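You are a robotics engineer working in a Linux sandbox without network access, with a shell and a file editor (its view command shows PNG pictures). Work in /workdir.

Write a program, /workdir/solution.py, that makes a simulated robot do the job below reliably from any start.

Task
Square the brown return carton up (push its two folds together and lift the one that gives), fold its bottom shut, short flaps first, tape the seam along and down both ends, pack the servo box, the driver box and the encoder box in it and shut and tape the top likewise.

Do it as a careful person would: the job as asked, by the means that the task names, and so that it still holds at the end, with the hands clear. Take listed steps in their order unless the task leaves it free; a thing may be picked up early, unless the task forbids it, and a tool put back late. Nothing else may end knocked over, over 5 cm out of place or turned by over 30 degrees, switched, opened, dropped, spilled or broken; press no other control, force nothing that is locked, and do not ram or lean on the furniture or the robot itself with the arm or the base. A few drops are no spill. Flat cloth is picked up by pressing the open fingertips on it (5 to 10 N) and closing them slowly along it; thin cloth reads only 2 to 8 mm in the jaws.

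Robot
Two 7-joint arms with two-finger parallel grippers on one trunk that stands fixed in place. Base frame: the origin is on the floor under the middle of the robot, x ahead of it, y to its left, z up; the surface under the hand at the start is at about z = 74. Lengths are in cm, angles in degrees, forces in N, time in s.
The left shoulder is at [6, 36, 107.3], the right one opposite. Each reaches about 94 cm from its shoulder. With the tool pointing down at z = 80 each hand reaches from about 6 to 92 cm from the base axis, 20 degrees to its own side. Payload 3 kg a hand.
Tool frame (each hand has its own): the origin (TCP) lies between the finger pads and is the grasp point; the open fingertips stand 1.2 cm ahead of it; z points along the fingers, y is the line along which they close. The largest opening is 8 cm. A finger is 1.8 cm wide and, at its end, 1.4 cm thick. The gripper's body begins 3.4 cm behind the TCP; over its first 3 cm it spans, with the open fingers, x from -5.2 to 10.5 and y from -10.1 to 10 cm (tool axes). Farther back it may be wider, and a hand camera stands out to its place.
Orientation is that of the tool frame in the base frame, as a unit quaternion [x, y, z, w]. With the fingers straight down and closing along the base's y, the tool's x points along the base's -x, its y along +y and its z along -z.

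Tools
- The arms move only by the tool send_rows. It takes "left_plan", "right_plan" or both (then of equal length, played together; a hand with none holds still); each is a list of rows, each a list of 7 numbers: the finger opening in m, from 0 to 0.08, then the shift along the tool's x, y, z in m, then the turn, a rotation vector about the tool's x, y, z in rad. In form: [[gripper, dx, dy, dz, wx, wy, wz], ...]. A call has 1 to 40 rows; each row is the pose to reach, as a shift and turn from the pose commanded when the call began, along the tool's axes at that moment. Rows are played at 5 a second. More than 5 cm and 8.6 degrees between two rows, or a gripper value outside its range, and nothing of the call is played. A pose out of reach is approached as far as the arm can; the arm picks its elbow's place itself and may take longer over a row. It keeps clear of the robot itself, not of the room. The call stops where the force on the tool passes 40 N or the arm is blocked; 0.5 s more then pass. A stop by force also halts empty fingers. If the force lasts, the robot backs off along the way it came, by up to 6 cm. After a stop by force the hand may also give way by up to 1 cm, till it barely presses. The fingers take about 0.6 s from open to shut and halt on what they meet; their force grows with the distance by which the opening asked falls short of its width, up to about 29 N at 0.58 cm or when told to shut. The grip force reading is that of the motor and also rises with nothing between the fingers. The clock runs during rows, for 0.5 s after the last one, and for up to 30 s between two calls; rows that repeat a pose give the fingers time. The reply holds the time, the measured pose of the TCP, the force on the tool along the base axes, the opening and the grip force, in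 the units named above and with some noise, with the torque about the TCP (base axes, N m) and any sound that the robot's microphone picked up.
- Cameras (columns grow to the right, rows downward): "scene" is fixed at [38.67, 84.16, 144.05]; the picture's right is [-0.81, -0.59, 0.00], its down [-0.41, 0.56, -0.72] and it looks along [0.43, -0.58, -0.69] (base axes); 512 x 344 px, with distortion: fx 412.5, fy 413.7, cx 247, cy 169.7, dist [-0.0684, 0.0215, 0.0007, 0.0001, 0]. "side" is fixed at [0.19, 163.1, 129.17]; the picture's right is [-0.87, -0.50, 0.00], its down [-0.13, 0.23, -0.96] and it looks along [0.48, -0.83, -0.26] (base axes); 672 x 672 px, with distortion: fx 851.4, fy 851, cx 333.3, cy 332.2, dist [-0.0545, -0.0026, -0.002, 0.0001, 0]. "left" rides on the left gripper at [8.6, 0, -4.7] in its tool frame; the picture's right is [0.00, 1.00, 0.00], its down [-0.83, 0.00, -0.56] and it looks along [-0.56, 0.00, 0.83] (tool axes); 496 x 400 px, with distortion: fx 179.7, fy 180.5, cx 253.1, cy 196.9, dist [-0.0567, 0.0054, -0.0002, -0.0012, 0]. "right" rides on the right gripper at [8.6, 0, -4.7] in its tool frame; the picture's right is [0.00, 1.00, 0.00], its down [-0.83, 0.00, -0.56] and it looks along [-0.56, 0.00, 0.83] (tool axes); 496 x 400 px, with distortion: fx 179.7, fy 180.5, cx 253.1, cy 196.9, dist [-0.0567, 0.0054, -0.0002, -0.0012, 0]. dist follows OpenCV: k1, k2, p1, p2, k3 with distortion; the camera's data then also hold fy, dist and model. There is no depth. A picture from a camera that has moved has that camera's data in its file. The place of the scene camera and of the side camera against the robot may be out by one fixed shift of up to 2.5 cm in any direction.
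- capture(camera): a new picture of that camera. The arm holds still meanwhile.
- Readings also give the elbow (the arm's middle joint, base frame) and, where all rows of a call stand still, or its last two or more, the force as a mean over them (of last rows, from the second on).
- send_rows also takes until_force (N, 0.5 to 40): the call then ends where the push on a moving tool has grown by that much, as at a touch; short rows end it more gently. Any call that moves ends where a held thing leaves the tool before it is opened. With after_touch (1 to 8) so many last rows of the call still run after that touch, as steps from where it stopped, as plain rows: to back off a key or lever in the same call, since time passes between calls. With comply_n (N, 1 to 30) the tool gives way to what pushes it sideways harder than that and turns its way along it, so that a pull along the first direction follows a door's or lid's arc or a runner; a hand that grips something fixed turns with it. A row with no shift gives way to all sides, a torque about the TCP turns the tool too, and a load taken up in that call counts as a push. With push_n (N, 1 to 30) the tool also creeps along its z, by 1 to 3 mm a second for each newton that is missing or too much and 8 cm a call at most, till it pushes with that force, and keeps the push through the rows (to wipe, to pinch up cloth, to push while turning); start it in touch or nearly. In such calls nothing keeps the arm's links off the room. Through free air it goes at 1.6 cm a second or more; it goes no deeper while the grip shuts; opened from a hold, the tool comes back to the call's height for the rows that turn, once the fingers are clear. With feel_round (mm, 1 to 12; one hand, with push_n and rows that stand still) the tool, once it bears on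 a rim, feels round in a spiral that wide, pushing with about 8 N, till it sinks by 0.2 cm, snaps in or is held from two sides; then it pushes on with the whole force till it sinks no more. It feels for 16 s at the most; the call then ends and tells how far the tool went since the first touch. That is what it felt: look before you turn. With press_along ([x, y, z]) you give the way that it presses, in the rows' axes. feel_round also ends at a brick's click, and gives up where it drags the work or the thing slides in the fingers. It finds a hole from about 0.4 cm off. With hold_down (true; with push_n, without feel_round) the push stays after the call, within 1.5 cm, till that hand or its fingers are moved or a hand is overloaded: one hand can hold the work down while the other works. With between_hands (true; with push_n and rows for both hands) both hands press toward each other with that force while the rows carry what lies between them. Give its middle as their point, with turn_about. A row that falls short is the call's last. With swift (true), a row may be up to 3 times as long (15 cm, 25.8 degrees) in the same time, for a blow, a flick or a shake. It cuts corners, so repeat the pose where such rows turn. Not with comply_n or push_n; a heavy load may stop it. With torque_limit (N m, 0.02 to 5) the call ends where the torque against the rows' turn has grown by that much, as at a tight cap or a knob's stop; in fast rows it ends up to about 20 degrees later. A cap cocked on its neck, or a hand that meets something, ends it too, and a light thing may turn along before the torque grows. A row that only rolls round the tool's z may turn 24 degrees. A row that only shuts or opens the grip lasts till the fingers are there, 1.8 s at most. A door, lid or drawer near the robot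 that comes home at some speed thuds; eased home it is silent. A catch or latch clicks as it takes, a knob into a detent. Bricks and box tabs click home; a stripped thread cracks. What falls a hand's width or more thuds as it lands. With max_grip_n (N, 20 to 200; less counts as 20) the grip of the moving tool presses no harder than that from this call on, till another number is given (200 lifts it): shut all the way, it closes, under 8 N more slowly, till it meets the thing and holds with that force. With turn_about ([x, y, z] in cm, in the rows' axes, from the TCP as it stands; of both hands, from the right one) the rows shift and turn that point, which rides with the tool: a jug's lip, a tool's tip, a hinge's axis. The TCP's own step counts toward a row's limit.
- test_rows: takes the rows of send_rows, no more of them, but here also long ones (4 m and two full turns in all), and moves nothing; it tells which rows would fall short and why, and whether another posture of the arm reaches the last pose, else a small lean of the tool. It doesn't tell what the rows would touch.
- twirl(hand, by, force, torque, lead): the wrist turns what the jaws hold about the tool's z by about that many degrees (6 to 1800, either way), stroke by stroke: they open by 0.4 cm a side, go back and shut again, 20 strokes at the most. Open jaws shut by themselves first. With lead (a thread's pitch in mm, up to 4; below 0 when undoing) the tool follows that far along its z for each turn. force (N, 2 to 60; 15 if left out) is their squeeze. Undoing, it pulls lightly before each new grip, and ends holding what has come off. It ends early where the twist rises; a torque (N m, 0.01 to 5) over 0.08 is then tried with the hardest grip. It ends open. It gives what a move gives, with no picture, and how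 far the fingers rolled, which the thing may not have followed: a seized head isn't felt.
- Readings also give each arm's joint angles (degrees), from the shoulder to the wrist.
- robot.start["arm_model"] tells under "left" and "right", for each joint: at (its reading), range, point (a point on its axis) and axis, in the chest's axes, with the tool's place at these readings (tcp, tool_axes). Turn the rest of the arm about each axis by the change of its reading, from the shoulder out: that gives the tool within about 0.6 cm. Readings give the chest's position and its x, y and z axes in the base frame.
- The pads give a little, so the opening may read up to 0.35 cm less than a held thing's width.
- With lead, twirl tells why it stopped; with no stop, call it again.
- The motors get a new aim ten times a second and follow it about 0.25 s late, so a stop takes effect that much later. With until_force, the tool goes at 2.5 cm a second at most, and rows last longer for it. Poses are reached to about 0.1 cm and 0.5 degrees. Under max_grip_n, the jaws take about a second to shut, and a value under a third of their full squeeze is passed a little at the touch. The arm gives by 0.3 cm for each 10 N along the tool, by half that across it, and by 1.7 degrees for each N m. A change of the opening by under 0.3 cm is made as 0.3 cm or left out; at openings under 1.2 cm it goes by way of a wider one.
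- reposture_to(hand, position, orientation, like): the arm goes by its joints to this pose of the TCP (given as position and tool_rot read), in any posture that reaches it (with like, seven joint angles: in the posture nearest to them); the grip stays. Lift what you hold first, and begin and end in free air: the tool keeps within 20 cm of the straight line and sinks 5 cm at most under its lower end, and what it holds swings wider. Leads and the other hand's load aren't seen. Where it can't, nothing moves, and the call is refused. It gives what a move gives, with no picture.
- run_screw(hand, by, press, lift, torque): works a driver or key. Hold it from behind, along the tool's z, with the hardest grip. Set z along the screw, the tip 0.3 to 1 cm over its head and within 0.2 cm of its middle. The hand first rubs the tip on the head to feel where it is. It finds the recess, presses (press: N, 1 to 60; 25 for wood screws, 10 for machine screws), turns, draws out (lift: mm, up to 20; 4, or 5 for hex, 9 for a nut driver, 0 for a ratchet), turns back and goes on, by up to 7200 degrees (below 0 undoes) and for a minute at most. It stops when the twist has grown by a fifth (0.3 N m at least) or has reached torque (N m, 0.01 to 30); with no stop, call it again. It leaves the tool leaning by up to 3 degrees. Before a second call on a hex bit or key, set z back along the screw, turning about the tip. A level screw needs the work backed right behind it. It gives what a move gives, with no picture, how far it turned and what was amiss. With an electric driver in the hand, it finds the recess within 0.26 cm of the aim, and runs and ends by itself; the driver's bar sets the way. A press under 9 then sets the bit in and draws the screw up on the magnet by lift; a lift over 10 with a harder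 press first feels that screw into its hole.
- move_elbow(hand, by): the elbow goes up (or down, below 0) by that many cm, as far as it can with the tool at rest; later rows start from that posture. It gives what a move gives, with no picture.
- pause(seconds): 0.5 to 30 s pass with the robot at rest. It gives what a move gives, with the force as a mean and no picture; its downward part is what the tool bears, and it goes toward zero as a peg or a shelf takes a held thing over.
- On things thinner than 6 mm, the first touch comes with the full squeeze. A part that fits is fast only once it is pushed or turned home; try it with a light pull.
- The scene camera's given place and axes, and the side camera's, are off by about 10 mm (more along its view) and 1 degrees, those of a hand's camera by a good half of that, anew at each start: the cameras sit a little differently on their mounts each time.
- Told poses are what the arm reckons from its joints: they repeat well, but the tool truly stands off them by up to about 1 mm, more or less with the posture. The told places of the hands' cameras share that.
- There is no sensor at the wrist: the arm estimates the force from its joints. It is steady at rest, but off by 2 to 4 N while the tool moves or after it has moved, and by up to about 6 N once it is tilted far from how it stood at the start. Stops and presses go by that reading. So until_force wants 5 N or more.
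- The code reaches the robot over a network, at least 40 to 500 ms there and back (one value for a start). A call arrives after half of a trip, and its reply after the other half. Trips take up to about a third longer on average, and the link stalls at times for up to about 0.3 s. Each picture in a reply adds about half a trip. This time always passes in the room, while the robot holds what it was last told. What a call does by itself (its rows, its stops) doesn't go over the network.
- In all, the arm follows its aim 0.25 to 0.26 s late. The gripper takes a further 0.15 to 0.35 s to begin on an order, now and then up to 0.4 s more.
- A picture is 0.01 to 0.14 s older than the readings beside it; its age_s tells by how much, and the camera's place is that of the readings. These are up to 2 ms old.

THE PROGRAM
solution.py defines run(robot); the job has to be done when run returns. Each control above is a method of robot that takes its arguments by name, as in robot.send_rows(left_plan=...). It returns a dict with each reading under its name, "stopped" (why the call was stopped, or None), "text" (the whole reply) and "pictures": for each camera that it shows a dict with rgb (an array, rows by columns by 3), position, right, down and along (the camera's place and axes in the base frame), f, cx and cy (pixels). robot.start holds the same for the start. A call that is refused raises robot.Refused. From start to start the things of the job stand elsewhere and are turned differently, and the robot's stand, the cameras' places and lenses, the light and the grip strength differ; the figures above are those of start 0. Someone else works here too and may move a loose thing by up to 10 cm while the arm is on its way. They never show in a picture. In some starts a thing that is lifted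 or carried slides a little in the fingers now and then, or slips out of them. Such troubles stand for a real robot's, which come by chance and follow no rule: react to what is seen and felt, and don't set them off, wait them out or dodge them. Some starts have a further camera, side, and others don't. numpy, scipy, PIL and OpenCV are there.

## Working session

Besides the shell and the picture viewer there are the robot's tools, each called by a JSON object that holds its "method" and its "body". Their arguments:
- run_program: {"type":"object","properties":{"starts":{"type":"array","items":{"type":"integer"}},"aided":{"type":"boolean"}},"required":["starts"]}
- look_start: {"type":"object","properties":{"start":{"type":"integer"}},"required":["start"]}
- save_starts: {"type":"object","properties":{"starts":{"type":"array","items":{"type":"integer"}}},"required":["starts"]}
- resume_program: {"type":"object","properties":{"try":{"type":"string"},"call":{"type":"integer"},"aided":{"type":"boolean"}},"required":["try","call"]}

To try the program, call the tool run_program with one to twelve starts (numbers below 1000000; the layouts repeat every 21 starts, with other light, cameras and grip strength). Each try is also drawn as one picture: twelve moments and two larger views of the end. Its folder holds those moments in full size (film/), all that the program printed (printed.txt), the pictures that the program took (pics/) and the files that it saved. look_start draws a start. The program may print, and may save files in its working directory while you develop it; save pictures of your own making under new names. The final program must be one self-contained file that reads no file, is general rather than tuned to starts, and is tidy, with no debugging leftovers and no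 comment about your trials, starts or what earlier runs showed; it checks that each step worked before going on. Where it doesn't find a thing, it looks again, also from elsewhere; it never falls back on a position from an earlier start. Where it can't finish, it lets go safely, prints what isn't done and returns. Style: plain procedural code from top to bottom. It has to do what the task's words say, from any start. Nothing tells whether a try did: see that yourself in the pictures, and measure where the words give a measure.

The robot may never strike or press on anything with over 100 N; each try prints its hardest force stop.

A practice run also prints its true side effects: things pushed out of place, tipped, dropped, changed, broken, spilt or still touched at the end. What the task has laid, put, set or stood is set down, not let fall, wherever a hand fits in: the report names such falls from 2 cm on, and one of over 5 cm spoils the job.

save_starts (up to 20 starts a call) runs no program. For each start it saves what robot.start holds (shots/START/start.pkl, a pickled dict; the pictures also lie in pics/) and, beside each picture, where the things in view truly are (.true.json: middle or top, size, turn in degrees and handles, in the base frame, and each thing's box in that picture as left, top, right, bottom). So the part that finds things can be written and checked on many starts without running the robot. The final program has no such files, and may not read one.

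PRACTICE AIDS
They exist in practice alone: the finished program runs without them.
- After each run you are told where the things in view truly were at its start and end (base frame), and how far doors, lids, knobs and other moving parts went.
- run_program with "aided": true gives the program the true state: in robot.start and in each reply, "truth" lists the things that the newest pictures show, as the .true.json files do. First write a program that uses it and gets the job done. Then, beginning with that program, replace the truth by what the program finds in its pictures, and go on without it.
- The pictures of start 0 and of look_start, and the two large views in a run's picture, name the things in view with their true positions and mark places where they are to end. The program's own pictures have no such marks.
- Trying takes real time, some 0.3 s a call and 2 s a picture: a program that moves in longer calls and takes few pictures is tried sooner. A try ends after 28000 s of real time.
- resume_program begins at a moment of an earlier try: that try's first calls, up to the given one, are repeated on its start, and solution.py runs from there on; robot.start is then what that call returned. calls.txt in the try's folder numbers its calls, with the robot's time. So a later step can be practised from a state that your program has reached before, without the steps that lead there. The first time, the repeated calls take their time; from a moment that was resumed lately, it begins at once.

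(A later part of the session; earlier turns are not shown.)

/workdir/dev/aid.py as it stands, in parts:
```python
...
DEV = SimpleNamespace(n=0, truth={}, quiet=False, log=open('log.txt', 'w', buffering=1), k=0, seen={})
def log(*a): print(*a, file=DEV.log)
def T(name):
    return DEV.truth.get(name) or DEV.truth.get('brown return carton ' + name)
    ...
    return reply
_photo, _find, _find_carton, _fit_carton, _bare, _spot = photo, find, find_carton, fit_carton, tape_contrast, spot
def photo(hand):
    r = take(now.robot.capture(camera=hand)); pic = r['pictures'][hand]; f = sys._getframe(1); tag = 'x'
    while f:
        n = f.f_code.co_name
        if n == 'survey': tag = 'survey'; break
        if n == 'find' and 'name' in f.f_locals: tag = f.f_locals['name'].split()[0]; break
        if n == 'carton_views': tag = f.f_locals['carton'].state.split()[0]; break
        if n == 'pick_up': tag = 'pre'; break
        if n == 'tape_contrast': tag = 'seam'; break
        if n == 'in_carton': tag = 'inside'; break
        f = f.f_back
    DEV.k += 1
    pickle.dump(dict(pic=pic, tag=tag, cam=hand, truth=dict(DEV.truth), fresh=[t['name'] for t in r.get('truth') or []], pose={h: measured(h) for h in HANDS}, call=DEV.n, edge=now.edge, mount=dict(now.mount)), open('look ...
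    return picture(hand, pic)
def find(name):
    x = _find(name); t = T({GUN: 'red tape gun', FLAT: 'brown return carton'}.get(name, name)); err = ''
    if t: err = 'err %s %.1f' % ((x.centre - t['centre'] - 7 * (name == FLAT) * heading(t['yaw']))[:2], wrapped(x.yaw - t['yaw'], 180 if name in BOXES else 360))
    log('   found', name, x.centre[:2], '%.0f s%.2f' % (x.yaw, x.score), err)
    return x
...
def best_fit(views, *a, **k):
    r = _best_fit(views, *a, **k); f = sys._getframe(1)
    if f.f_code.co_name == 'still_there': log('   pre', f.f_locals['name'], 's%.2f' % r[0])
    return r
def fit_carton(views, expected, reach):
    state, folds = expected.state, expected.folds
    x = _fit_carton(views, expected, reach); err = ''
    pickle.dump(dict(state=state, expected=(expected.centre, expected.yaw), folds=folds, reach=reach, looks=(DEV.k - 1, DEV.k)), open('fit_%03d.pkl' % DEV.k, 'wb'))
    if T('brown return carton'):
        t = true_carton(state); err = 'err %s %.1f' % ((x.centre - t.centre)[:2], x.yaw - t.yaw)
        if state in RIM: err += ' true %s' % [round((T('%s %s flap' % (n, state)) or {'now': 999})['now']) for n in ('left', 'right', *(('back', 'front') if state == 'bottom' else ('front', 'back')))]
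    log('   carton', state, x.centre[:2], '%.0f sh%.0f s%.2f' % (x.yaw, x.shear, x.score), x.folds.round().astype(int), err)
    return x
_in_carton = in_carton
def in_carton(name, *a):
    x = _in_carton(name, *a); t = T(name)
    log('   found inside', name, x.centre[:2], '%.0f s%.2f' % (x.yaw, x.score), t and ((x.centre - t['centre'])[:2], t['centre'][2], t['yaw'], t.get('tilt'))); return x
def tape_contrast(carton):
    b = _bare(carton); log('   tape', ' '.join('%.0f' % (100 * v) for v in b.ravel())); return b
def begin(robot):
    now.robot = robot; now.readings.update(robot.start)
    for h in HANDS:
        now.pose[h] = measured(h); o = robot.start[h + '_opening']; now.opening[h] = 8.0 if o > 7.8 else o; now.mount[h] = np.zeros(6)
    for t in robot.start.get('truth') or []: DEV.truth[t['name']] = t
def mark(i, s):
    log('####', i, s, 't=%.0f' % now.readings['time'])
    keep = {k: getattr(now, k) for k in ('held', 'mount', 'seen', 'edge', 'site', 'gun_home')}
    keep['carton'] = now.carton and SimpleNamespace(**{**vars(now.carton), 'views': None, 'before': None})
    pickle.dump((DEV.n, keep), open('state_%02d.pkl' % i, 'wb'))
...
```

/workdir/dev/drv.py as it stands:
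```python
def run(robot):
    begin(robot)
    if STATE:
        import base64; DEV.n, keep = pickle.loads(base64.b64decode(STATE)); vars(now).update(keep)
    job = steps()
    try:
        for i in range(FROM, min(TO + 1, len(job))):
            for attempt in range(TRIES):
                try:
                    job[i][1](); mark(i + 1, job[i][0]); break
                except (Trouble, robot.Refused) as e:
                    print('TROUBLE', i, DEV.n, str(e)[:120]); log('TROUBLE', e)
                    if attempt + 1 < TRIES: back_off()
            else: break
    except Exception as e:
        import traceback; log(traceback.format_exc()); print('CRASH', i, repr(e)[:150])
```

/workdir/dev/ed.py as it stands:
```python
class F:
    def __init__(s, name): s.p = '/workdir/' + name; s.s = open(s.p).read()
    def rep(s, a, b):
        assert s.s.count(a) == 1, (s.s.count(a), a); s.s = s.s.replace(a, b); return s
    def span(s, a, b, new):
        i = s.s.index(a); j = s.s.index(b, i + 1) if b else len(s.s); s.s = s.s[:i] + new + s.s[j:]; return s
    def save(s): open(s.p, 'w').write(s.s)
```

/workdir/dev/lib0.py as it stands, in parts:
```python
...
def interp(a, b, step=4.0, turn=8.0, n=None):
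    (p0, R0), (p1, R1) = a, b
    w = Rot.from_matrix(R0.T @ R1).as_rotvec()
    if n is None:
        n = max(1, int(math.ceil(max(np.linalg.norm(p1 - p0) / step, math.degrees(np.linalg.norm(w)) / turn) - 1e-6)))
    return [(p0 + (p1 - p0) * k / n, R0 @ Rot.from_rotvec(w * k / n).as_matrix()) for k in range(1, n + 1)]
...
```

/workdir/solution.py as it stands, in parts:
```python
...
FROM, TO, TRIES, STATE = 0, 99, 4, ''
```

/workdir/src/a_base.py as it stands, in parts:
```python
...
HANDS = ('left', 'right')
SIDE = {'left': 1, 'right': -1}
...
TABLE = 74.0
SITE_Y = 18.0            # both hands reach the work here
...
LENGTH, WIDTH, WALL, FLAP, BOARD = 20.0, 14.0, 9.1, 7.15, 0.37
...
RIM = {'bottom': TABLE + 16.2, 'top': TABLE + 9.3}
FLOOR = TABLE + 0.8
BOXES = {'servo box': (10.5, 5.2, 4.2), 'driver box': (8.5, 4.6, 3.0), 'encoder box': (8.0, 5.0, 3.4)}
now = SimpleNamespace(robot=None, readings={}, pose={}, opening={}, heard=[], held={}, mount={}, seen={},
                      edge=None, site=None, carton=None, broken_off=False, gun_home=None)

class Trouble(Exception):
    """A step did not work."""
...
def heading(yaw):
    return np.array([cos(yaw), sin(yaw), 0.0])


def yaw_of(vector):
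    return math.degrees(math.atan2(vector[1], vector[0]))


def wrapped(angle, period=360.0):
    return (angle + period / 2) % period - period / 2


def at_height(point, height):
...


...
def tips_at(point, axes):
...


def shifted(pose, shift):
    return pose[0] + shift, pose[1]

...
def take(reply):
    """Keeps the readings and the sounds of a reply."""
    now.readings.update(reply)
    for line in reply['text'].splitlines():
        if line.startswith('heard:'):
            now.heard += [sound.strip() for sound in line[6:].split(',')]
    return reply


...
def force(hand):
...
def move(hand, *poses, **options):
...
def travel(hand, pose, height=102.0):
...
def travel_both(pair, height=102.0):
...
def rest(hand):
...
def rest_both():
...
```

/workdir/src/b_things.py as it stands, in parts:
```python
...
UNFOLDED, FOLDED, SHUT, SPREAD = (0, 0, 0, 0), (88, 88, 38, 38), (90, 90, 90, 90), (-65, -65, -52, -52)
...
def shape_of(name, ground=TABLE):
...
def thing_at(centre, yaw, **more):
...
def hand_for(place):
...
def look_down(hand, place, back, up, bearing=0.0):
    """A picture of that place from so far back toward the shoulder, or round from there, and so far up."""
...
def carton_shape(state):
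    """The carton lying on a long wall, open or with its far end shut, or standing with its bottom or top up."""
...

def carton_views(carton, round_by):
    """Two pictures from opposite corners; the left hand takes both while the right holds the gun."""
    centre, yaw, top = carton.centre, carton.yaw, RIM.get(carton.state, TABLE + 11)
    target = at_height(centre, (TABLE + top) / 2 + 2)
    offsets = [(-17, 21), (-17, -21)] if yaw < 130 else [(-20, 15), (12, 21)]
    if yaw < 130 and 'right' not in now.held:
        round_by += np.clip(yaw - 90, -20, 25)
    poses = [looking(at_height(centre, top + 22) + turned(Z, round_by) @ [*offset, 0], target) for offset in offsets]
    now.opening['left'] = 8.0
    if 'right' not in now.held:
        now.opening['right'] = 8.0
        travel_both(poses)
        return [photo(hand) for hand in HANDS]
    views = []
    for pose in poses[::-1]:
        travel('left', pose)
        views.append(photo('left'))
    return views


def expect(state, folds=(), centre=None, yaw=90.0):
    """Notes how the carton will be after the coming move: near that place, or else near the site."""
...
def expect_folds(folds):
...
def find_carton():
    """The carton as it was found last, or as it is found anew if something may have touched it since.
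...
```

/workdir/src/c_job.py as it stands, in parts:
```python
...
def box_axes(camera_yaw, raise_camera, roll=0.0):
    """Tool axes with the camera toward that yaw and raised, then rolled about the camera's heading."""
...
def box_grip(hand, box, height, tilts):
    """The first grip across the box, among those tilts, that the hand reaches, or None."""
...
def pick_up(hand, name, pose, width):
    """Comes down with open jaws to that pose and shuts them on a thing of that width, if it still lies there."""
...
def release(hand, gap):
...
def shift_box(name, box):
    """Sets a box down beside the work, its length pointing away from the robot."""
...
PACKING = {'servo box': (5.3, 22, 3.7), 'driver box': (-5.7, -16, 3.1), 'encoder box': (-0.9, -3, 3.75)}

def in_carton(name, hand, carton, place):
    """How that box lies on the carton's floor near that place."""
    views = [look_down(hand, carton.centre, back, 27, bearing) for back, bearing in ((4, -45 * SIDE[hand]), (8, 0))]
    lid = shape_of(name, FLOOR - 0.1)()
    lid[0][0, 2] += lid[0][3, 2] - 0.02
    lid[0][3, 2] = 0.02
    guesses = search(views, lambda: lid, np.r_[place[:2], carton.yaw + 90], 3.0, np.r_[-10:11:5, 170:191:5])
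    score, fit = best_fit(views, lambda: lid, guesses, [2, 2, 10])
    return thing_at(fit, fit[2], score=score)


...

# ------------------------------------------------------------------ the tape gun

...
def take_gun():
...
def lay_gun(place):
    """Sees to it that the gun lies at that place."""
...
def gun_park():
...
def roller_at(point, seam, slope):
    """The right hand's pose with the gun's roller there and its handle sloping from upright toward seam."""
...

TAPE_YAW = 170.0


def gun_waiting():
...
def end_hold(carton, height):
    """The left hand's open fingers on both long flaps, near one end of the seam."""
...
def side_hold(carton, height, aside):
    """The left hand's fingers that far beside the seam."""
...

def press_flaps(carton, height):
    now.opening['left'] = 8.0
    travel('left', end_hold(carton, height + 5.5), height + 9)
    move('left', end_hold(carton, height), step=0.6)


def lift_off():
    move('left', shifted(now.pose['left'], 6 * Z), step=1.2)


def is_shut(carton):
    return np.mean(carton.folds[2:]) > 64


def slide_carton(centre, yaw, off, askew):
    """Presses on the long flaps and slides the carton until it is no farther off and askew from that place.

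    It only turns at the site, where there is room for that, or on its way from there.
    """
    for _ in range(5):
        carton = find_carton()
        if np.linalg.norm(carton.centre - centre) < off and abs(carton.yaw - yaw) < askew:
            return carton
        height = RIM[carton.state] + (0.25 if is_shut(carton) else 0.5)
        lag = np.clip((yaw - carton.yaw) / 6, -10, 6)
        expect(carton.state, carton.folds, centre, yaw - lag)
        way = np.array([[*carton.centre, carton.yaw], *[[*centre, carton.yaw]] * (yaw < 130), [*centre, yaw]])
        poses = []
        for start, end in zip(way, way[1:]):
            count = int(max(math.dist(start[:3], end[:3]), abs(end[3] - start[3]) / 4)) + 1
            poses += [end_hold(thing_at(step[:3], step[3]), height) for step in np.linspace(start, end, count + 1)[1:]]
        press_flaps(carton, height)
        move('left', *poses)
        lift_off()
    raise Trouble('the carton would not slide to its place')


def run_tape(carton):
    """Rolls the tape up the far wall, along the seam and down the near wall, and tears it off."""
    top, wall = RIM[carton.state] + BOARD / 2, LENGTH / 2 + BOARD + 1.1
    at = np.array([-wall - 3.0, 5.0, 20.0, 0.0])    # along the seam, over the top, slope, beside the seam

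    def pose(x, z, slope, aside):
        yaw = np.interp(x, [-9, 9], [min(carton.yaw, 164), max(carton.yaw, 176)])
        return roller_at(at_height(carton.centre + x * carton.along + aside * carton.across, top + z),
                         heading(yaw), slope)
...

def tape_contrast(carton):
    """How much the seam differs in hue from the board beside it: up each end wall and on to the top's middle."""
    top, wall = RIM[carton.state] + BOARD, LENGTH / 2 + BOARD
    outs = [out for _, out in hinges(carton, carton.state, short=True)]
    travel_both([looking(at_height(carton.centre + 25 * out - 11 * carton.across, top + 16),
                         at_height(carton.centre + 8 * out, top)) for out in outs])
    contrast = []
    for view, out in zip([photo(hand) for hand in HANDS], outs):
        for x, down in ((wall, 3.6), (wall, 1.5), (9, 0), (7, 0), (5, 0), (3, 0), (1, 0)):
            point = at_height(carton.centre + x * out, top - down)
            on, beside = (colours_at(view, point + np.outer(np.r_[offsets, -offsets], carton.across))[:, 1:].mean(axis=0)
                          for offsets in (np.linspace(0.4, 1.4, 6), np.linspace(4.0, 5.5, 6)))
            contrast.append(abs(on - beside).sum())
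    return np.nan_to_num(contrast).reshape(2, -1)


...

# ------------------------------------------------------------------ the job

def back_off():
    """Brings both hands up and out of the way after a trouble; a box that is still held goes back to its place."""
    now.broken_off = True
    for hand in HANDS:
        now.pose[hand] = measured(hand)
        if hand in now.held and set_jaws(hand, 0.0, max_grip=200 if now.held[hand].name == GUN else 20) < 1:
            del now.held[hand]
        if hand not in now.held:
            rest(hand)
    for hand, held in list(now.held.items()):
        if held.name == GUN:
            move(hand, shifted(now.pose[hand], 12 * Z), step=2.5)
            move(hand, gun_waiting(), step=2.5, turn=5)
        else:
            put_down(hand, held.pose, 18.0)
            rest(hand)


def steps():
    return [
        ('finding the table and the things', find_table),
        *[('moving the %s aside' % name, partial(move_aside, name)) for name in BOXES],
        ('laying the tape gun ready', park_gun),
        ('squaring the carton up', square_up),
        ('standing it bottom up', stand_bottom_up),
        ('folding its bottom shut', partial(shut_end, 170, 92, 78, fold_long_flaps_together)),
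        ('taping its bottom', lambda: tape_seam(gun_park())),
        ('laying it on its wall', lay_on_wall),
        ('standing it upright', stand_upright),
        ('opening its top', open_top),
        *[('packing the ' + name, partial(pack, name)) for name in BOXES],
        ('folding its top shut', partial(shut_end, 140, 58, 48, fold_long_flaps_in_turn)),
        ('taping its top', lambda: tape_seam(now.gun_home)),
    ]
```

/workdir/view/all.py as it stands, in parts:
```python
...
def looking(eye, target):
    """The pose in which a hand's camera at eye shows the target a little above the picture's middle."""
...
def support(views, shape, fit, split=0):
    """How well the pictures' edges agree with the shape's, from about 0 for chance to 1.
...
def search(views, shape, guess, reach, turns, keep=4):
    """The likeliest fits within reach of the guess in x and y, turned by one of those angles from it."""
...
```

```bash
cd /workdir; dev/sm 065 | grep -v "T@" | cut -c1-170; echo; sed -n '/^#### 7/,/TROUBLE/p' runs/065_start9/log.txt | grep -E "carton|slide|press|TROU" | head -24 | cut -c1-150; echo; sed -n '/^#### 16/,/TROUBLE/p' runs/065_start12/log.txt | grep -E "^   carton|slide_c|press|TROU" | head -12 | cut -c1-150; echo;  sed -n '/^#### 12/,/TROUBLE/p' runs/065_start11/log.txt | grep -E "pack|inside|release|TROU" | cut -c1-170
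```

```text
065_start11 14 packing the driver box t=801 enc73 penc74 tap81 ptap80 fla84 ope63 bot54 wall41 seam66 hal62 top57 ser89 pser90 inser88 dri86 pdri93 indri87
065_start12 16 folding its top shut t=941 ser85 pser87 tap87 ptap86 fla78 ope61 bot56 wall49 seam66 hal62 top62 inser90 dri86 pdri89 indri87 enc88 penc83 inenc94
065_start7 16 folding its top shut t=1032 ser87 pser88 tap88 ptap78 fla80 ope63 bot55 wall57 seam57 hal64 top55 inser86 dri85 pdri25 indri80 enc81 penc81 inenc93
065_start9 8 folding its bottom shut t=293 enc79 penc79 tap87 ptap78 fla76 ope61 bot8
  S@8 241 roll:1316 R61.3, 21 q-11,9,33 | C98.6,68.8,0.2_y-16_t0 sw-12.5,2.0 thud thud 
  E@8   carton bottom [63.55 -2.26] 180 sh-0 s0.11 [91 90 85 81] err [-37.1  -77.94] 15.8 true [90, 90, 90, 90]
  E@8   carton bottom [71.75 -4.71] 180 sh0 s0.18 [83 36 85 81] err [-28.9 -80.4] 15.7 true [90, 90, 90, 90]
  E@8   carton bottom [75.84 -0.59] 178 sh-2 s0.18 [83 89 90 90] err [-24.81 -76.27] 13.8 true [90, 90, 90, 90]
  E@8   carton bottom [68.16 -0.95] 190 sh1 s0.08 [76 86 94 95] err [-32.49 -76.63] 26.2 true [90, 90, 90, 90]
  E@8   carton bottom [62.84 -2.08] 175 sh1 s0.11 [80 96 26 92] err [-37.81 -77.76] 11.1 true [90, 90, 90, 90]
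  E@8   carton bottom [68.16 -0.95] 190 sh1 s0.08 [76 86 94 95] err [-32.49 -76.63] 26.2 true [90, 90, 90, 90]
  E@8   carton bottom [71.82 -4.72] 180 sh-0 s0.19 [83 36 86 82] err [-28.83 -80.41] 15.7 true [90, 90, 90, 90]
  E@8   carton bottom [78.78 -4.8 ] 180 sh0 s0.21 [83 83 -5 82] err [-21.87 -80.48] 15.9 true [90, 90, 90, 90]

118 carton_views:698 L52.1,31.3,110.4 F-1,-0,-2 R52.1,4.2,110.3 F-2,-1,-1 q20,1,20 |   
   carton bottom [63.04 17.59] 90 sh2 s0.57 [88 84  3 -3] err [-0.04 -0.19] -0.7 true [82, 82, 0, 0]
126 carton_views:698 L52.0,31.0,110.3 F-1,-1,0 R52.1,4.0,110.3 F-3,-1,-1 q18,1,22 |   
   carton bottom [63.29 17.75] 90 sh-1 s0.64 [86 98 41 29] err [-0.19  0.29] 0.2 true [85, 86, 39, 33]
140 press_flaps:1264 L63.3,25.3,97.2 F-2,-0,0 q-19,14,24 | sw17.8,0.3  
141 press_flaps:1265 L63.5,25.4,92.6 F-1,-0,17 q-18,19,24 | bb=77 fb=77 lb=89 rb=89  
142 slide_carton:1294 L58.6,-0.6,92.3 F-4,2,9 q82,29,-44 | C63.4,-10.1,85.6_y-21_t90 bb=82 bt=-2 fb=80 ft=8 lb=90 lw=93 sw18.4,0.3  
144 carton_views:702 L73.2,10.7,109.9 F-0,0,-2 q33,37,-26 |   
146 carton_views:702 L53.6,7.3,110.0 F-0,-2,-1 q63,-8,-31 |   
   carton bottom [65.71 -2.77] 162 sh-2 s0.57 [ 84 108  43  46] err [-0.12  0.  ] 0.1 true [86, 86, 45, 45]
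148 press_flaps:1264 L58.5,-0.5,97.0 F-1,-2,-2 q67,17,-32 | sw18.4,0.3  
149 press_flaps:1265 L58.5,-0.5,92.3 F-2,-2,14 q63,23,-28 | bb=81 fb=80 lb=89 rb=89 sw17.8,0.3  
184 carton_views:702 L73.2,10.0,109.8 F-1,1,-1 |   
186 carton_views:702 L53.3,6.5,110.0 F-1,1,0 |   
   carton bottom [66.67 -2.38] 169 sh-2 s0.63 [ 84  86  13 112] err [-0.16 -0.02] 0.3 true [90, 90, 90, 90]
189 press_flaps:1264 L59.2,-1.0,97.1 F-1,-2,-1 R66.1,-24.0,103.9 F-4,-2,-4 o2.32 |   
190 press_flaps:1265 L59.2,-1.1,91.8 F-2,-1,2 | C65.5,-9.4,85.6_y-11_t90 lw=89  
270 carton_views:702 L73.8,10.3,109.8 F-1,0,-2 q-1,39,29 | sw41.1,2.3  
272 carton_views:702 L54.4,6.8,110.0 F-0,-1,-2 q2,-6,28 | sw41.0,2.3  
   carton bottom [63.55 -2.26] 180 sh-0 s0.11 [91 90 85 81] err [-37.1  -77.94] 15.8 true [90, 90, 90, 90]
274 carton_views:702 L70.4,11.9,109.8 F-0,0,-1 q-3,26,26 | sw41.6,2.3  
276 carton_views:702 L52.3,3.3,110.0 F-2,-1,-0 q8,-6,27 |   
   carton bottom [71.75 -4.71] 180 sh0 s0.18 [83 36 85 81] err [-28.9 -80.4] 15.7 true [90, 90, 90, 90]
278 carton_views:702 L75.4,8.7,109.6 F-0,0,-0 q10,59,28 |   

368 press_flaps:1264 L64.0,24.5,90.3 F-1,2,-1 q-20,23,27 | ft=30  
369 press_flaps:1265 L64.3,24.6,85.5 F-0,1,15 q-19,29,26 | bt=82 ft=77 lt=89 rb=90 rt=89 sw16.4,-0.0  
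370 slide_carton:1294 L58.6,-0.5,85.3 F-2,4,10 q82,42,-40 | C67.4,2.9,78.7_y-24_t90 bt=85 ft=82 [servo_59.0,-0.2,76.8_y66_t0] [drive_70.2,-5.5,76.2_y-
   carton top [64.64 -3.69] 156 sh1 s0.67 [89 88 35 42] err [ 0.14 -0.02] 0.3 true [86, 86, 38, 41]
376 press_flaps:1264 L57.6,-0.6,90.2 F-1,2,0 q69,26,-28 |   
377 press_flaps:1265 L57.7,-0.7,85.5 F1,2,14 | bt=80 ft=80 lt=89 rb=90 rt=89  
378 slide_carton:1294 L58.4,-0.8,85.2 F-3,1,10 q76,38,-35 | C67.4,3.0,78.7_y-24_t90 bt=85 ft=85 [servo_59.0,-0.2,76.8_y66_t0] [drive_70.2,-5.4,76.2_y-
   carton top [64.64 -3.63] 156 sh-0 s0.66 [ 90 119  37  43] err [ 0.13 -0.06] 0.1 true [86, 86, 40, 42]
384 press_flaps:1264 L57.8,-0.4,90.2 F-0,1,0 q66,26,-26 |   
385 press_flaps:1265 L57.9,-0.5,85.4 F-1,2,14 | bt=82 ft=81 lt=89 rb=90 rt=89  
386 slide_carton:1294 L58.6,-0.7,85.3 F-3,2,11 q75,38,-34 | bt=85 ft=83 [encod_65.7,-3.4,76.2_y-114_t4]  
   carton top [64.65 -3.61] 156 sh-1 s0.68 [ 90 118  38  43] err [ 0.15 -0.04] 0.1 true [86, 86, 41, 42]

270 release:777 L62.3,70.1,77.3 F1,1,0 o7.41 | [servo_62.2,70.0,76.1_y180_t0]  
280 pack:869 L62.6,70.1,79.3 F0,0,-2 o5.11 | [servo_62.2,70.1,77.1_y180_t0]  
281 pack:870 L64.2,24.4,93.1 F-1,0,-2 o5.11 q-18,22,36 | bb=90 fb=90 lb=90 [servo_64.5,25.3,91.0_y4_t20]  
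282 pack:870 L64.3,23.1,93.1 F0,2,-2 o5.11 q-16,22,36 | [servo_64.5,24.0,91.1_y-1_t22]  
283 pack:871 L64.3,23.2,79.7 F-1,-1,-1 o5.11 q-10,38,27 | [servo_64.5,24.0,77.6_y-1_t22]  stopped in row 28 (left hand): the force on the tool changed by as much as was a
284 release:777 L64.3,23.2,79.7 F-1,-0,1 o5.81 q-10,38,27 | C71.1,17.7,78.7_y-91_t90 [servo_64.5,24.1,76.8_y0_t0]  
285 pack:875 L64.1,22.8,82.6 F-1,0,0 o5.81 q-11,34,29 |   
286 pack:876 L64.1,22.8,94.6 F-2,0,0 o5.81 q-15,20,35 |   
   found inside servo box [64.51 24.11] 361 s0.88 (array([0.01, 0.01]), 76.8, 0.0, 0)
#### 13 packing the servo box t=742
304 pack:869 L67.7,56.9,78.1 F0,0,-1 o4.49 | [drive_67.6,57.2,76.6_y-73_t0]  
305 pack:870 L64.2,12.5,93.4 F1,0,-1 o4.49 q-29,28,50 | rb=90 [drive_64.3,12.1,91.9_y179_t16]  
306 pack:871 L64.2,12.5,79.1 F0,-1,2 o4.49 q-15,43,33 | ft=-50 [drive_64.4,12.1,77.6_y179_t16]  
307 release:777 L64.2,12.5,79.1 F1,-0,2 o5.19 q-15,44,33 | ft=-51 [drive_64.4,11.9,76.2_y177_t0]  
308 pack:875 L64.1,12.8,82.0 F1,-1,2 o5.19 q-19,40,37 | ft=-49  
309 pack:876 L64.1,12.8,94.0 F1,0,0 o5.19 q-30,28,52 |   
   found inside driver box [64.29 11.67] 177 s0.87 (array([-0.11, -0.23]), 76.2, 177.0, 0)
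#### 14 packing the driver box t=801
327 pack:869 R60.4,-18.4,78.6 F0,-1,-0 o4.88 | [encod_60.3,-18.3,76.7_y180_t0]  
328 pack:870 R64.3,16.7,93.2 F0,-2,-2 o4.88 q30,54,24 | lb=90 [encod_64.3,16.6,91.3_y-1_t3]  
329 pack:871 R64.3,16.8,81.2 F-0,-2,-1 o4.88 q31,64,21 | [encod_64.3,16.6,79.3_y-2_t3]  stopped in row 28 (right hand): the force on the tool changed by as much as was as
TROUBLE the encoder box did not go into the carton
```

```bash
cd /workdir && sed -n '/^19[0-9] /,/^24[2] /p' runs/065_start9/log.txt | sed -n '1,200p' | grep -E "^(19[0-4]|20[0-9]|22[5-9]|23[0-9]|24[0-2]) " | cut -c1-140; grep -B2 -A1 "pre driver box s0.2" runs/065_start7/log.txt | cut -c1-150; grep -h "carton top" runs/065*/log.txt | grep -E "true \[-[0-9]+, -[0-9]+, -[0-9]{2}" | cut -c15-120
```

```text
190 press_flaps:1265 L59.2,-1.1,91.8 F-2,-1,2 | C65.5,-9.4,85.6_y-11_t90 lw=89  
191 run_tape:1334 R77.9,-4.1,113.8 F-2,1,-5 o2.32 q-5,29,29 | sw18.4,0.5  
192 roll:1316 R83.9,-6.0,102.2 F-2,1,-5 o2.21 q-2,50,23 | sw18.9,0.6  
193 roll:1316 R82.4,-5.8,102.2 F0,1,-5 o2.21 q-3,47,24 | C64.8,-9.6,85.6_y-13_t90 sw18.8,0.7  
194 roll:1316 R81.2,-5.6,105.0 F2,1,-4 o2.27 q-4,43,25 | C64.4,-9.7,85.6_y-14_t90 sw18.4,0.7  
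200 roll:1316 R80.7,-6.8,104.8 F2,2,-5 o2.30 q-6,42,26 | C64.2,-9.8,85.6_y-15_t90  
201 roll:1316 R82.3,-5.7,104.9 F0,2,-4 o2.21 q-4,45,25 | sw18.4,1.0  
202 roll:1316 R81.3,-5.6,107.8 F1,0,-5 o2.27 q-4,41,25 | C64.1,-9.8,85.6_y-15_t90 sw18.7,1.1  
203 roll:1316 R82.1,-5.8,104.8 F2,-0,-2 o2.21 q-4,45,25 | sw18.1,1.2  
204 roll:1316 R80.9,-5.6,107.7 F1,1,-5 o2.30 q-5,40,26 | C64.1,-9.8,85.6_y-16_t90 sw18.7,1.2  
205 roll:1316 R82.2,-4.5,104.8 F1,1,-6 o2.22 q-3,46,25 | sw18.3,1.2  
206 roll:1316 R81.2,-4.3,107.7 F1,-0,-4 o2.32 q-3,42,26 | sw18.7,1.3  
207 roll:1316 R81.8,-6.8,104.9 F0,2,-5 o2.22 q-5,44,25 | sw19.2,1.4  
208 roll:1316 R80.8,-6.8,107.8 F2,0,-5 o2.27 q-6,40,26 | C63.9,-9.8,85.6_y-16_t90 sw18.3,1.4  
209 roll:1316 R77.6,-5.8,111.2 F2,1,-2 o2.21 q-7,31,28 | C63.9,-9.9,85.6_y-16_t90 sw18.8,1.5 rip 
225 roll:1316 R71.0,-4.4,110.4 F-2,1,-5 o2.21 q-10,22,31 | C53.7,-7.2,85.6_y-48_t90 sw-12.5,2.0  
226 roll:1316 R65.6,-3.3,109.2 F-1,2,-5 o2.21 q-13,16,35 | C52.9,-6.7,85.6_y-50_t90 sw-12.3,2.0  
227 roll:1316 R70.5,-6.7,110.4 F-2,3,-5 o2.21 q-14,20,32 | C52.9,-6.6,85.6_y-50_t90 sw-11.7,2.0  
228 roll:1316 R65.2,-5.7,109.3 F-2,3,-4 o2.21 q-15,14,34 | sw-11.9,2.0  
229 roll:1316 R65.4,-4.5,110.8 F-2,2,-5 o2.21 q-14,13,34 | sw-12.7,1.9  
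230 roll:1316 R60.9,-3.7,109.6 F-1,2,-4 o2.21 q-14,9,35 | C51.0,-5.2,85.6_y-56_t90 sw-12.6,2.0  
231 roll:1316 R65.4,-4.5,110.4 F-2,2,-4 o2.21 q-14,14,34 | sw-12.7,1.9  
232 roll:1316 R60.9,-3.7,109.2 F-1,2,-1 o2.21 q-14,9,34 | C50.7,-5.0,85.6_y-56_t90 sw-12.3,2.0  
233 roll:1316 R65.7,-3.4,110.3 F-2,3,-5 o2.21 q-12,15,34 | C50.7,-4.9,85.6_y-56_t90 sw-12.1,1.9  
234 roll:1316 R61.2,-2.6,109.2 F0,3,-4 o2.21 q-12,10,35 | C50.0,-4.3,85.6_y-58_t90 sw-12.2,2.0  
235 roll:1316 R65.2,-5.7,110.5 F-3,2,-5 o2.21 q-14,12,32 | C50.0,-4.2,85.6_y-58_t90 sw-11.9,2.0  
236 roll:1316 R60.7,-4.9,109.2 F-1,1,-3 o2.21 q-14,8,33 | sw-12.4,2.0  
237 roll:1316 R60.9,-3.7,110.7 F-0,2,-5 o2.21 q-13,7,34 | sw-12.2,2.0  
238 roll:1316 R56.5,-2.9,109.6 F-1,1,-2 o2.21 q-12,2,34 | C48.3,-4.0,84.9_y-59_t84 sw-12.9,2.0  
239 roll:1316 R60.9,-3.7,110.4 F-1,2,-4 o2.21 q-12,8,33 | C48.3,-3.9,84.9_y-59_t84 sw-12.8,2.0  
240 roll:1316 R56.6,-2.8,109.2 F-1,1,-5 o2.21 q-12,3,34 | C44.1,-3.9,81.6_y-63_t64 sw-12.4,2.0  
241 roll:1316 R61.3,-2.5,110.4 F-1,2,-4 o2.21 q-11,9,33 | C98.6,68.8,0.2_y-16_t0 sw-12.5,2.0 thud thud 
242 roll:1316 R56.8,-1.7,109.2 F-0,3,-4 o2.21 q-15,4,38 | sw-12.6,2.0  
   found driver box [62.3 61.1] 180 s0.87 err [0.1 0.1] -0.2
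301 pick_up:765 L62.4,61.0,82.1 F-2,1,-1 o6.80 | bb=90 [drive_67.7,61.7,75.5_y179_t0]  
   pre driver box s0.25
TROUBLE the driver box has been moved
[63.91 18.2 ] 89 sh0 s0.75 [-68 -70 -48 -52] err [-0.01  0.08] 0.0 true [-72, -72, -49, -53]
[64.01 17.85] 89 sh1 s0.75 [-68 -70 -48 -53] err [0.08 0.04] 0.0 true [-72, -72, -49, -53]
[64.03 17.61] 89 sh-1 s0.72 [-73 -65 -48 -53] err [ 0.11 -0.21] -0.3 true [-72, -72, -49, -53]
[64.03 17.61] 89 sh-1 s0.73 [-72 -70 -48 -53] err [ 0.1 -0.2] -0.2 true [-72, -72, -49, -53]
[64.03 17.61] 89 sh-1 s0.73 [-72 -70 -48 -53] err [ 0.1 -0.2] -0.2 true [-72, -72, -49, -53]
[64.03 17.61] 89 sh-1 s0.73 [-72 -70 -48 -53] err [ 0.1 -0.2] -0.2 true [-72, -72, -49, -53]
[64.05 17.71] 89 sh-0 s0.75 [-71 -67 -48 -53] err [ 0.13 -0.1 ] -0.1 true [-72, -72, -49, -53]
[64.05 17.71] 89 sh-0 s0.75 [-71 -67 -48 -53] err [ 0.13 -0.1 ] -0.1 true [-72, -72, -49, -53]
[64.05 17.71] 89 sh-0 s0.75 [-71 -67 -48 -53] err [ 0.13 -0.1 ] -0.1 true [-72, -72, -49, -53]
[64.   17.57] 89 sh-1 s0.72 [-72 -64 -48 -53] err [ 0.08 -0.24] -0.3 true [-72, -72, -49, -53]
[64.   17.57] 89 sh-1 s0.72 [-72 -64 -48 -53] err [ 0.08 -0.24] -0.3 true [-72, -72, -49, -53]
[64.   17.57] 89 sh-1 s0.72 [-72 -64 -48 -53] err [ 0.08 -0.24] -0.3 true [-72, -72, -49, -53]
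[63.96 17.58] 91 sh-0 s0.77 [-72 -69 -49 -51] err [ 0.14 -0.07] 0.2 true [-73, -71, -51, -51]
[64.09 16.93] 92 sh-0 s0.80 [-72 -70 -50 -50] err [ 0.17 -0.12] 0.6 true [-73, -71, -51, -51]
[64.16 16.87] 92 sh-0 s0.79 [-72 -69 -50 -50] err [ 0.13 -0.05] -0.3 true [-73, -71, -51, -51]
[64.13 17.07] 92 sh1 s0.80 [-69 -69 -50 -50] err [0.11 0.15] -0.2 true [-73, -71, -51, -51]
[63.86 18.05] 89 sh0 s0.76 [-68 -72 -48 -54] err [0.04 0.15] -0.2 true [-71, -74, -49, -55]
[63.86 17.63] 89 sh0 s0.77 [-69 -72 -48 -54] err [0.04 0.22] -0.4 true [-71, -74, -49, -55]
[63.92 17.49] 89 sh-0 s0.77 [-70 -74 -48 -54] err [0.1  0.09] -0.3 true [-71, -74, -49, -55]
[63.92 17.49] 89 sh-0 s0.77 [-70 -74 -48 -54] err [0.1  0.09] -0.3 true [-71, -74, -49, -55]
[63.92 17.49] 89 sh-0 s0.77 [-70 -74 -48 -54] err [0.1  0.09] -0.3 true [-71, -74, -49, -55]
[63.86 17.62] 89 sh0 s0.76 [-68 -72 -48 -54] err [0.04 0.22] -0.3 true [-71, -74, -49, -55]
[63.86 17.62] 89 sh0 s0.76 [-68 -72 -48 -54] err [0.04 0.22] -0.3 true [-71, -74, -49, -55]
[63.86 17.62] 89 sh0 s0.76 [-68 -72 -48 -54] err [0.04 0.22] -0.3 true [-71, -74, -49, -55]
[63.89 17.46] 89 sh-0 s0.76 [-71 -73 -48 -54] err [0.07 0.06] -0.4 true [-71, -74, -49, -55]
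```

```bash
cd /workdir && grep -h -E "^[0-9]+ (press_flaps:1265|slide_carton)" runs/065_start12/log.txt | head -8 | cut -c1-110; python - <<'E'
exec(open('/workdir/dev/ed.py').read())
f=F('src/b_things.py')
f.span('def fit_carton(','def carton_views(','''def fit_carton(views, expected, reach):
    state, shape, folds = expected.state, carton_shape(expected.state), expected.folds
    if state in now.taped:
        shape, folds = lambda shear: carton_shape(state)(shear, *SHUT), ()
    spread = [2, 2, 10, 2 if state in RIM else 8] + [15] * len(folds)
    guesses = []
    for shear in range(-87, 15, 6) if state == 'open' else [0]:
        guesses += search(views, shape, np.r_[expected.centre[:2], expected.yaw, shear, folds], reach,
                          np.arange(-reach, reach + 1) * 4, keep=3)
    guesses = sorted(guesses, key=lambda guess: -support(views, shape, guess))[:5]
    for guess in guesses:
        for i in range(4, len(guess)):
            options = [np.r_[guess[:i], fold, guess[i + 1:]] for fold in np.arange(-78, 100, 6)]
            guess[:] = max(options, key=lambda fit: support(views, shape, fit) - 4e-4 * abs(fit[i] - folds[i - 4]))
    score, fit = best_fit(views, shape, guesses, spread)
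    return thing_at(fit, fit[2], shear=fit[3], folds=fit[4:], score=score, views=views, state=state)


''').save()
f=F('src/a_base.py')
f.rep("edge=None, site=None, carton=None, broken_off=False, gun_home=None)","edge=None, site=None, carton=None, broken_off=False, taped=set(), packed={}, gun_home=None)").save()
f=F('src/c_job.py')
f.span('def in_carton(','# ------------------------------------------------------------------ the tape gun','''def look_inside(hand, carton, name):
    """Notes where that box lies on the carton's floor, if it does, and where those packed before lie now."""
    views = [look_down(hand, carton.centre, back, 27, bearing) for back, bearing in ((4, -45 * SIDE[hand]), (8, 0))]
    for other in [*now.packed, name]:
        lid = shape_of(other, FLOOR - 0.1)()
        lid[0][0, 2] += lid[0][3, 2] - 0.02
        lid[0][3, 2] = 0.02
        place, reach = (now.packed[other], 1.8) if other in now.packed else (carton.centre, (4.2, 7.8))
        guesses = search(views, lambda: lid, np.r_[place[:2], 0.0], reach, np.arange(0, 360, 6), keep=8)
        guesses = [guess for guess in guesses
                   if all(math.dist(guess[:2], now.packed[known][:2]) > 3 for known in now.packed if known != other)]
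        score, fit = best_fit(views, lambda: lid, guesses[:4], [2, 2, 10]) if guesses else (0, None)
        if score > 0.62:
            now.packed[other] = at_height(fit, 0.0)
    return name in now.packed


def packing_pose(name, carton):
    along, roll, height = PACKING[name]
    if name == 'encoder box':    # between the two others, with room for a finger beside the higher one
        low, high = ((now.packed[other] - carton.centre) @ carton.along + side * (BOXES[other][1] + BOXES[name][1]) / 2
                     for other, side in (('driver box', 1), ('servo box', -1)))
        along = min(low + 0.65, (low + high) / 2)
    return tips_at(at_height(carton.centre + along * carton.along + 0.4 * carton.across, FLOOR + height),
                   box_axes(yaw_of(carton.across), 9, roll))


def pack(name):
    """Lowers a box into the carton, lying across it, until the hand's body is nearly on the rim."""
    retry = now.broken_off
    carton = find_carton()
    rest_both()
    if retry and look_inside('left', carton, name):
        return
    for _ in range(2):
        box = find(name)
        hand = hand_for(box.centre)
        grip = box_grip(hand, box, TABLE + BOXES[name][2] - 1.05, [(9, 0)])
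        if grip:
            break
        shift_box(name, box)
    else:
        raise Trouble('the %s is out of reach' % name)
    rest('left') if retry and hand == 'right' else None
    pick_up(hand, name, grip.pose, BOXES[name][1])
    expect_folds(carton.folds)
    down = packing_pose(name, carton)
    above = at_height(down[0], RIM['top'] + 10), down[1]
    move(hand, shifted(grip.pose, Z), step=0.5)
    move(hand, (at_height(grip.pose[0], above[0][2]), grip.pose[1]), above, step=3, turn=6)
    move(hand, down, step=0.5, until_force=9)
    if now.pose[hand][0][2] > down[0][2] + 1.2:
        raise Trouble('the %s did not go into the carton' % name)
    release(hand, 0.6)
    move(hand, shifted(now.pose[hand], 2 * Z - down[1][:, 2]), step=0.6)
    move(hand, shifted(now.pose[hand], 12 * Z), step=2)
    if not look_inside(hand, carton, name):
        raise Trouble('the %s was not seen in the carton' % name)
    rest(hand)


''')
f.rep("""    retry = now.broken_off
    carton = find_carton()
    rest_both()
    if retry and look_inside('left', carton, name):
        return
""","""    dropped = now.broken_off and not now.carton.views
    carton = find_carton()
    if dropped:
        rest('right')
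        if look_inside('left', carton, name):
            return rest('left')
    rest_both()
""").rep("    rest('left') if retry and hand == 'right' else None\n","")
f.span('def press_flaps(','def lift_off(','''def press_on(hold, push):
    """Brings the left hand down to that pose, and on from there until it presses with that force."""
    free = force('left')[2]
    move('left', hold, step=0.6)
    for _ in range(7):
        if force('left')[2] - free > push:
            return now.pose['left'][0][2] - hold[0][2]
        move('left', shifted(now.pose['left'], -0.15 * Z))
    raise Trouble('the flaps were not felt')


def press_flaps(carton, height, push):
    """Presses on both long flaps; tells the height of the fingertips at which that gives the force."""
    now.opening['left'] = 8.0
    travel('left', end_hold(carton, height + 5.5), height + 9)
    return height + press_on(end_hold(carton, height), push)


''')
f.span('def is_shut(','def run_tape(','''def slide_carton(centre, yaw, off, askew):
    """Presses on the long flaps and slides the carton until it is no farther off and askew from that place."""
    for _ in range(5):
        carton = find_carton()
        if np.linalg.norm(carton.centre - centre) < off and abs(carton.yaw - yaw) < askew:
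            return carton
        expect(carton.state, carton.folds, centre, yaw - (yaw - carton.yaw) / 7)
        start, end = np.r_[carton.centre, carton.yaw], np.r_[centre, yaw]
        detour = np.clip(0.2 * abs(yaw - carton.yaw) - math.dist(centre, carton.centre), 0, 3)    # it only turns as it slides
        middle = (start + end) / 2 + [detour, detour, 0, 0]
        height = press_flaps(carton, RIM[carton.state] + 0.5, 14)
        move('left', *[end_hold(thing_at(step, step[3]), height) for a, b in ((start, middle), (middle, end))
                       for step in np.linspace(a, b, 8 + int(math.dist(a[:3], b[:3]) / 2))[1:]])
        lift_off()
    raise Trouble('the carton would not slide to its place')


''')
f.span('def run_tape(','def tape_contrast(','''def run_tape(carton, bare):
    """Rolls the tape up the far wall, along the seam and down the near wall, and tears it off.

    Where it passes the bare places, given as lengths along the tape from its middle, it must be heard to unroll.
    """
    top, wall = RIM[carton.state] + BOARD / 2, LENGTH / 2 + BOARD + 1.1
    at = np.array([-wall - 3.0, 5.0, 20.0, 0.0])    # along the seam, over the top, slope, beside the seam

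    def pose(x, z, slope, aside):
        yaw = np.interp(x, [-9, 9], [min(carton.yaw, 164), max(carton.yaw, 176)])
        return roller_at(at_height(carton.centre + x * carton.along + aside * carton.across, top + z),
                         heading(yaw), slope)

    def roll(*goals, step=0.7):
        poses = []
        for goal in goals:
            goal = np.r_[goal, at[len(goal):]]
            count = int(max(math.dist(at[:2], goal[:2]) / step, abs(goal[2] - at[2]) / 5)) + 1
            poses += [pose(*point) for point in np.linspace(at, goal, count + 1)[1:]]
            at[:] = goal
        move('right', *poses)

    def lay(points, inward):
        """Presses along the points; where no tape is heard to unroll, again, deeper or to one side."""
        lengths = [np.sign(x) * (LENGTH / 2 + BOARD - z) if inward[0] else x for x, z, _ in points]
        points = np.array([(*point, at[3]) for point in points])
        inward, aside = np.array([*inward, 0, 0]), np.array([0, 0, 0, 1])
        for i in range(len(points) - 1):
            for change in (0, 0.4 * inward, 0.4 * inward + 1.2 * aside, 0.4 * inward - 1.2 * aside):
                start, end = points[i:i + 2] + change
                if not np.allclose(at, start):
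                    roll(at - (1.2 if i or np.any(change) else 0) * inward, start - 1.2 * inward, step=1.2)
                now.heard.clear()
                roll(start, end)
                if 'rip' in now.heard:
                    now.taped |= set() if inward[0] else {carton.state}
                if 'rip' in now.heard or not any(lengths[i] < place < lengths[i + 1] for place in bare):
                    points += change
                    break
            else:
                roll(at - 2.5 * inward)
                raise Trouble('the tape did not unroll')

    press_flaps(carton, top + 0.2, 12)
    move('right', pose(*at), step=3, turn=6)
    roll((-wall - 2.0, 0.0, -5), (-wall - 1.2, -6.3, -5), step=1.5)
    lay([(-wall + 1.6, z, -5) for z in (-6.3, -3.5, -0.6)], (1, 0))
    roll((-wall + 0.5, -0.3, -5), (-wall + 0.4, 1.0, -5), (-wall + 0.7, 2.1, 0), (-9.5, 2.1, 5))
    lay([(x, 0.85, 7) for x in (-9.5, -6.5, -3.5)], (0, -1))
    hold = side_hold(carton, top, 5.7)
    move('left', shifted(now.pose['left'], 3 * Z + carton.along), step=1.5)
    move('left', shifted(now.pose['left'], 3 * Z + 10 * carton.across), shifted(hold, 4 * Z + 2 * carton.across),
         shifted(hold, 1.2 * Z))
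    move('left', hold, step=0.3)
    lay([(x, at[1], slope) for x, slope in ((-3.5, 7), (1.0, 10), (5.5, 10), (10.0, 10))], (0, -1))
    roll((11.3, 1.8, 15), (wall + 0.9, 1.2, 58), (wall + 0.9, -1.3, 84), step=1)
    move('left', side_hold(carton, top + 1.2, 5.7), side_hold(carton, top + 1.2, 0.5), step=1.2)
    press_on(side_hold(carton, top - 0.1, 0.5), 8)
    lay([(wall - 0.65, z, slope) for z, slope in ((-1.3, 84), (-4.0, 88), (-7.0, 88))], (-1, 0))
    roll((wall + 2, -6.5, 88), (wall + 2, 0.0, 70), (wall + 1, 5.0, 50), step=1.5)
    lift_off()
    rest('left')
    roll((4.0, 6.0, 25), step=3)
    move('right', gun_waiting(), step=3, turn=6)


''')
f.span('def tape_contrast(','# ------------------------------------------------------------------ the job','''def bare_places(carton):
    """Those of the tape's places at which the seam has the same hue as the board beside it."""
    top, wall = RIM[carton.state] + BOARD, LENGTH / 2 + BOARD
    travel_both([looking(at_height(carton.centre + 25 * SIDE[hand] * carton.along - 11 * carton.across, top + 16),
                         at_height(carton.centre + 8 * SIDE[hand] * carton.along, top)) for hand in HANDS])
    views = {hand: photo(hand) for hand in HANDS}
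    rest_both()
    bare = []
    for place in TAPE_PLACES:
        point = at_height(carton.centre + np.clip(place, -wall, wall) * carton.along, top - max(abs(place) - wall, 0))
        on, beside = (colours_at(views['left' if place > 0 else 'right'],
                                 point + np.outer(np.r_[offsets, -offsets], carton.across))[:, 1:].mean(axis=0)
                      for offsets in (np.linspace(0.4, 1.4, 6), np.linspace(4.0, 5.5, 6)))
        contrast = abs(on - beside).sum()
        if not contrast > (0.25 if abs(place) < wall else 0.09):
            bare.append(place)
    return bare


def tape_seam(end, gun_place):
    """Slides the carton to where the gun reaches both ends, tapes it, slides it back and lays the gun at that place."""
    bench = np.array([max(now.site[0], 66.0), -2.0, 0.0])
    back = np.array([now.site[0], max(SITE_Y, gun_place.centre[1] + 22), 0.0])
    for _ in range(4):
        bare = TAPE_PLACES
        if end in now.taped or 'right' not in now.held:
            slide_carton(back if end in now.taped else now.site, 88.0, 3.5, 20.0)
            rest('left')
        if end in now.taped:
            lay_gun(gun_place)
            bare = bare_places(now.carton)
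            if not bare:
                return
        take_gun()
        move('right', gun_waiting(), step=2.5, turn=5)
        carton = slide_carton(bench, TAPE_YAW, 2.5, 9.0)
        expect_folds(carton.folds)
        run_tape(carton, bare)
    raise Trouble('the tape does not cover the seam and both ends')


''')
f.rep("TAPE_YAW = 170.0\n","TAPE_YAW = 170.0\nTAPE_PLACES = [-14.1, -11.9, *range(-9, 10, 2), 11.9, 14.1]    # from the seam's middle, and on down the end walls\n")
f.rep("tape_seam(gun_park())","tape_seam('bottom', gun_park())").rep("tape_seam(now.gun_home)","tape_seam('top', now.gun_home)")
f.save()
f=F('dev/aid.py')
f.rep("_photo, _find, _find_carton, _fit_carton, _bare, _spot = photo, find, find_carton, fit_carton, tape_contrast, spot","_photo, _find, _fit_carton = photo, find, fit_carton")
f.rep("if n == 'in_carton'","if n == 'look_inside'").rep("n == 'tape_contrast'","n == 'bare_places'")
f.span("_in_carton = in_carton","def begin(",'''_colours_at = colours_at
def colours_at(view, points):
    r = _colours_at(view, points); f = sys._getframe(1)
    if f.f_code.co_name == '<genexpr>' and f.f_back.f_code.co_name == 'bare_places':
        DEV.cs = getattr(DEV, 'cs', []) + [r[:, 1:].mean(axis=0)]
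        if len(DEV.cs) == 2 * len(TAPE_PLACES):
            log('   tape', ' '.join('%.0f' % (100 * np.nan_to_num(abs(a - b).sum())) for a, b in zip(DEV.cs[::2], DEV.cs[1::2]))); DEV.cs = []
    return r
''')
f.rep("    return r\ndef fit_carton","""    if f.f_code.co_name == 'look_inside':
        t = T(f.f_locals['other']); log('   found inside', f.f_locals['other'], r[1].round(1), 's%.2f' % r[0], t and 'err %s %.1f' % (r[1][:2] - t['centre'][:2], wrapped(r[1][2] - t['yaw'], 180)))
    return r
def fit_carton""")
f.rep("('held', 'mount', 'seen', 'edge', 'site', 'gun_home')","('held', 'mount', 'seen', 'edge', 'site', 'gun_home', 'taped', 'packed')")
f.save()
f=F('dev/sm')
f.rep("min(v[0], v[1], v[7], v[8])","min(v[:2] + v[-2:])").rep("min(v[2:7] + v[9:])","min(v[2:-2])").save()
f=F('dev/drv.py')
f.rep("if attempt + 1 < TRIES: back_off()","back_off()").save()
E
grep -n "RIM\[state\]\|state in RIM" src/b_things.py | head; dev/go 16 99 065_start12 3
```

```text
140 press_flaps:1265 L64.3,25.9,92.5 F0,-0,16 q-21,21,26 | C56.7,18.2,85.6_y-91_t90 bb=76 fb=79 lb=89 rb=89 sw
141 slide_carton:1294 L58.5,-0.6,92.4 F-1,6,12 q83,29,-45 | C63.6,-10.2,85.6_y-19_t90 bb=79 bt=-3 fb=80 ft=9 l
148 press_flaps:1265 L58.4,-0.9,92.4 F-1,1,15 q65,23,-30 | C64.0,-9.5,85.6_y-15_t90 bb=82 fb=78 lb=89 rb=89 sw
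182 press_flaps:1265 L58.9,-1.1,91.9 F0,3,11 | C65.3,-9.4,85.6_y-9_t90 sw17.4,0.1  
183 slide_carton:1294 L62.5,25.6,91.8 F-2,3,10 q-70,60,77 | C60.2,17.0,85.6_y-55_t90 bt=12  
184 slide_carton:1294 L64.0,25.6,91.8 F-4,2,9 q-66,64,77 | C60.1,17.7,85.6_y-66_t90 bt=11 ft=-2  
191 press_flaps:1265 L63.4,27.5,91.8 F-2,3,10 q-76,79,84 | ft=-2 sw17.4,0.1  
192 slide_carton:1294 L64.0,25.7,91.8 F-3,4,10 q-68,81,86 | C56.3,18.8,85.6_y-95_t90 bt=11  
196:        blocks = [block((-half_x, half_x), (-half_y, half_y), (TABLE, RIM[state]))]
204:    return standing if state in RIM else lying
211:    spread = [2, 2, 10, 2 if state in RIM else 8] + [15] * len(folds)
resume at call 356
```

```bash
cd /workdir && python - <<'E'
exec(open('/workdir/dev/ed.py').read())
f=F('src/a_base.py')
f.rep("taped=set(), packed={}","taped=set(), bare={}, packed={}").save()
f=F('src/c_job.py')
f.rep('''def run_tape(carton, bare):''','''def run_tape(carton):''')
f.rep('''    Where it passes the bare places, given as lengths along the tape from its middle, it must be heard to unroll.
''','''    Where it passes places that are still bare, it must be heard to unroll.
''')
f.rep("    at = np.array([-wall - 3.0,","    bare = now.bare[carton.state]\n    at = np.array([-wall - 3.0,")
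f.rep('''        for i in range(len(points) - 1):
''','''        for i in range(len(points) - 1):
            due = {place for place in bare if lengths[i] < place < lengths[i + 1]}
''')
f.rep('''                if 'rip' in now.heard:
                    now.taped |= set() if inward[0] else {carton.state}
                if 'rip' in now.heard or not any(lengths[i] < place < lengths[i + 1] for place in bare):
                    points += change
                    break
            else:
                roll(at - 2.5 * inward)
                raise Trouble('the tape did not unroll')
''','''                if 'rip' in now.heard or not due:
                    break
            else:
                roll(at - 2.5 * inward)
                raise Trouble('the tape did not unroll')
            points += change
            bare.difference_update(due)
            if inward[1]:
                now.taped.add(carton.state)
''')
f.rep("    bare = []\n","    bare = set()\n").rep("bare.append(place)","bare.add(place)")
f.rep("    for _ in range(4):\n        bare = TAPE_PLACES\n","    now.bare.setdefault(end, set(TAPE_PLACES))\n    for _ in range(4):\n")
f.rep("            bare = bare_places(now.carton)\n            if not bare:","            now.bare[end] = bare_places(now.carton)\n            if not now.bare[end]:")
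f.rep("run_tape(carton, bare)","run_tape(carton)").save()
f=F('dev/aid.py'); f.rep("'taped', 'packed')","'taped', 'packed', 'bare')").save()
E
dev/go 16 99 065_start12 3
```

```text
resume at call 356
```

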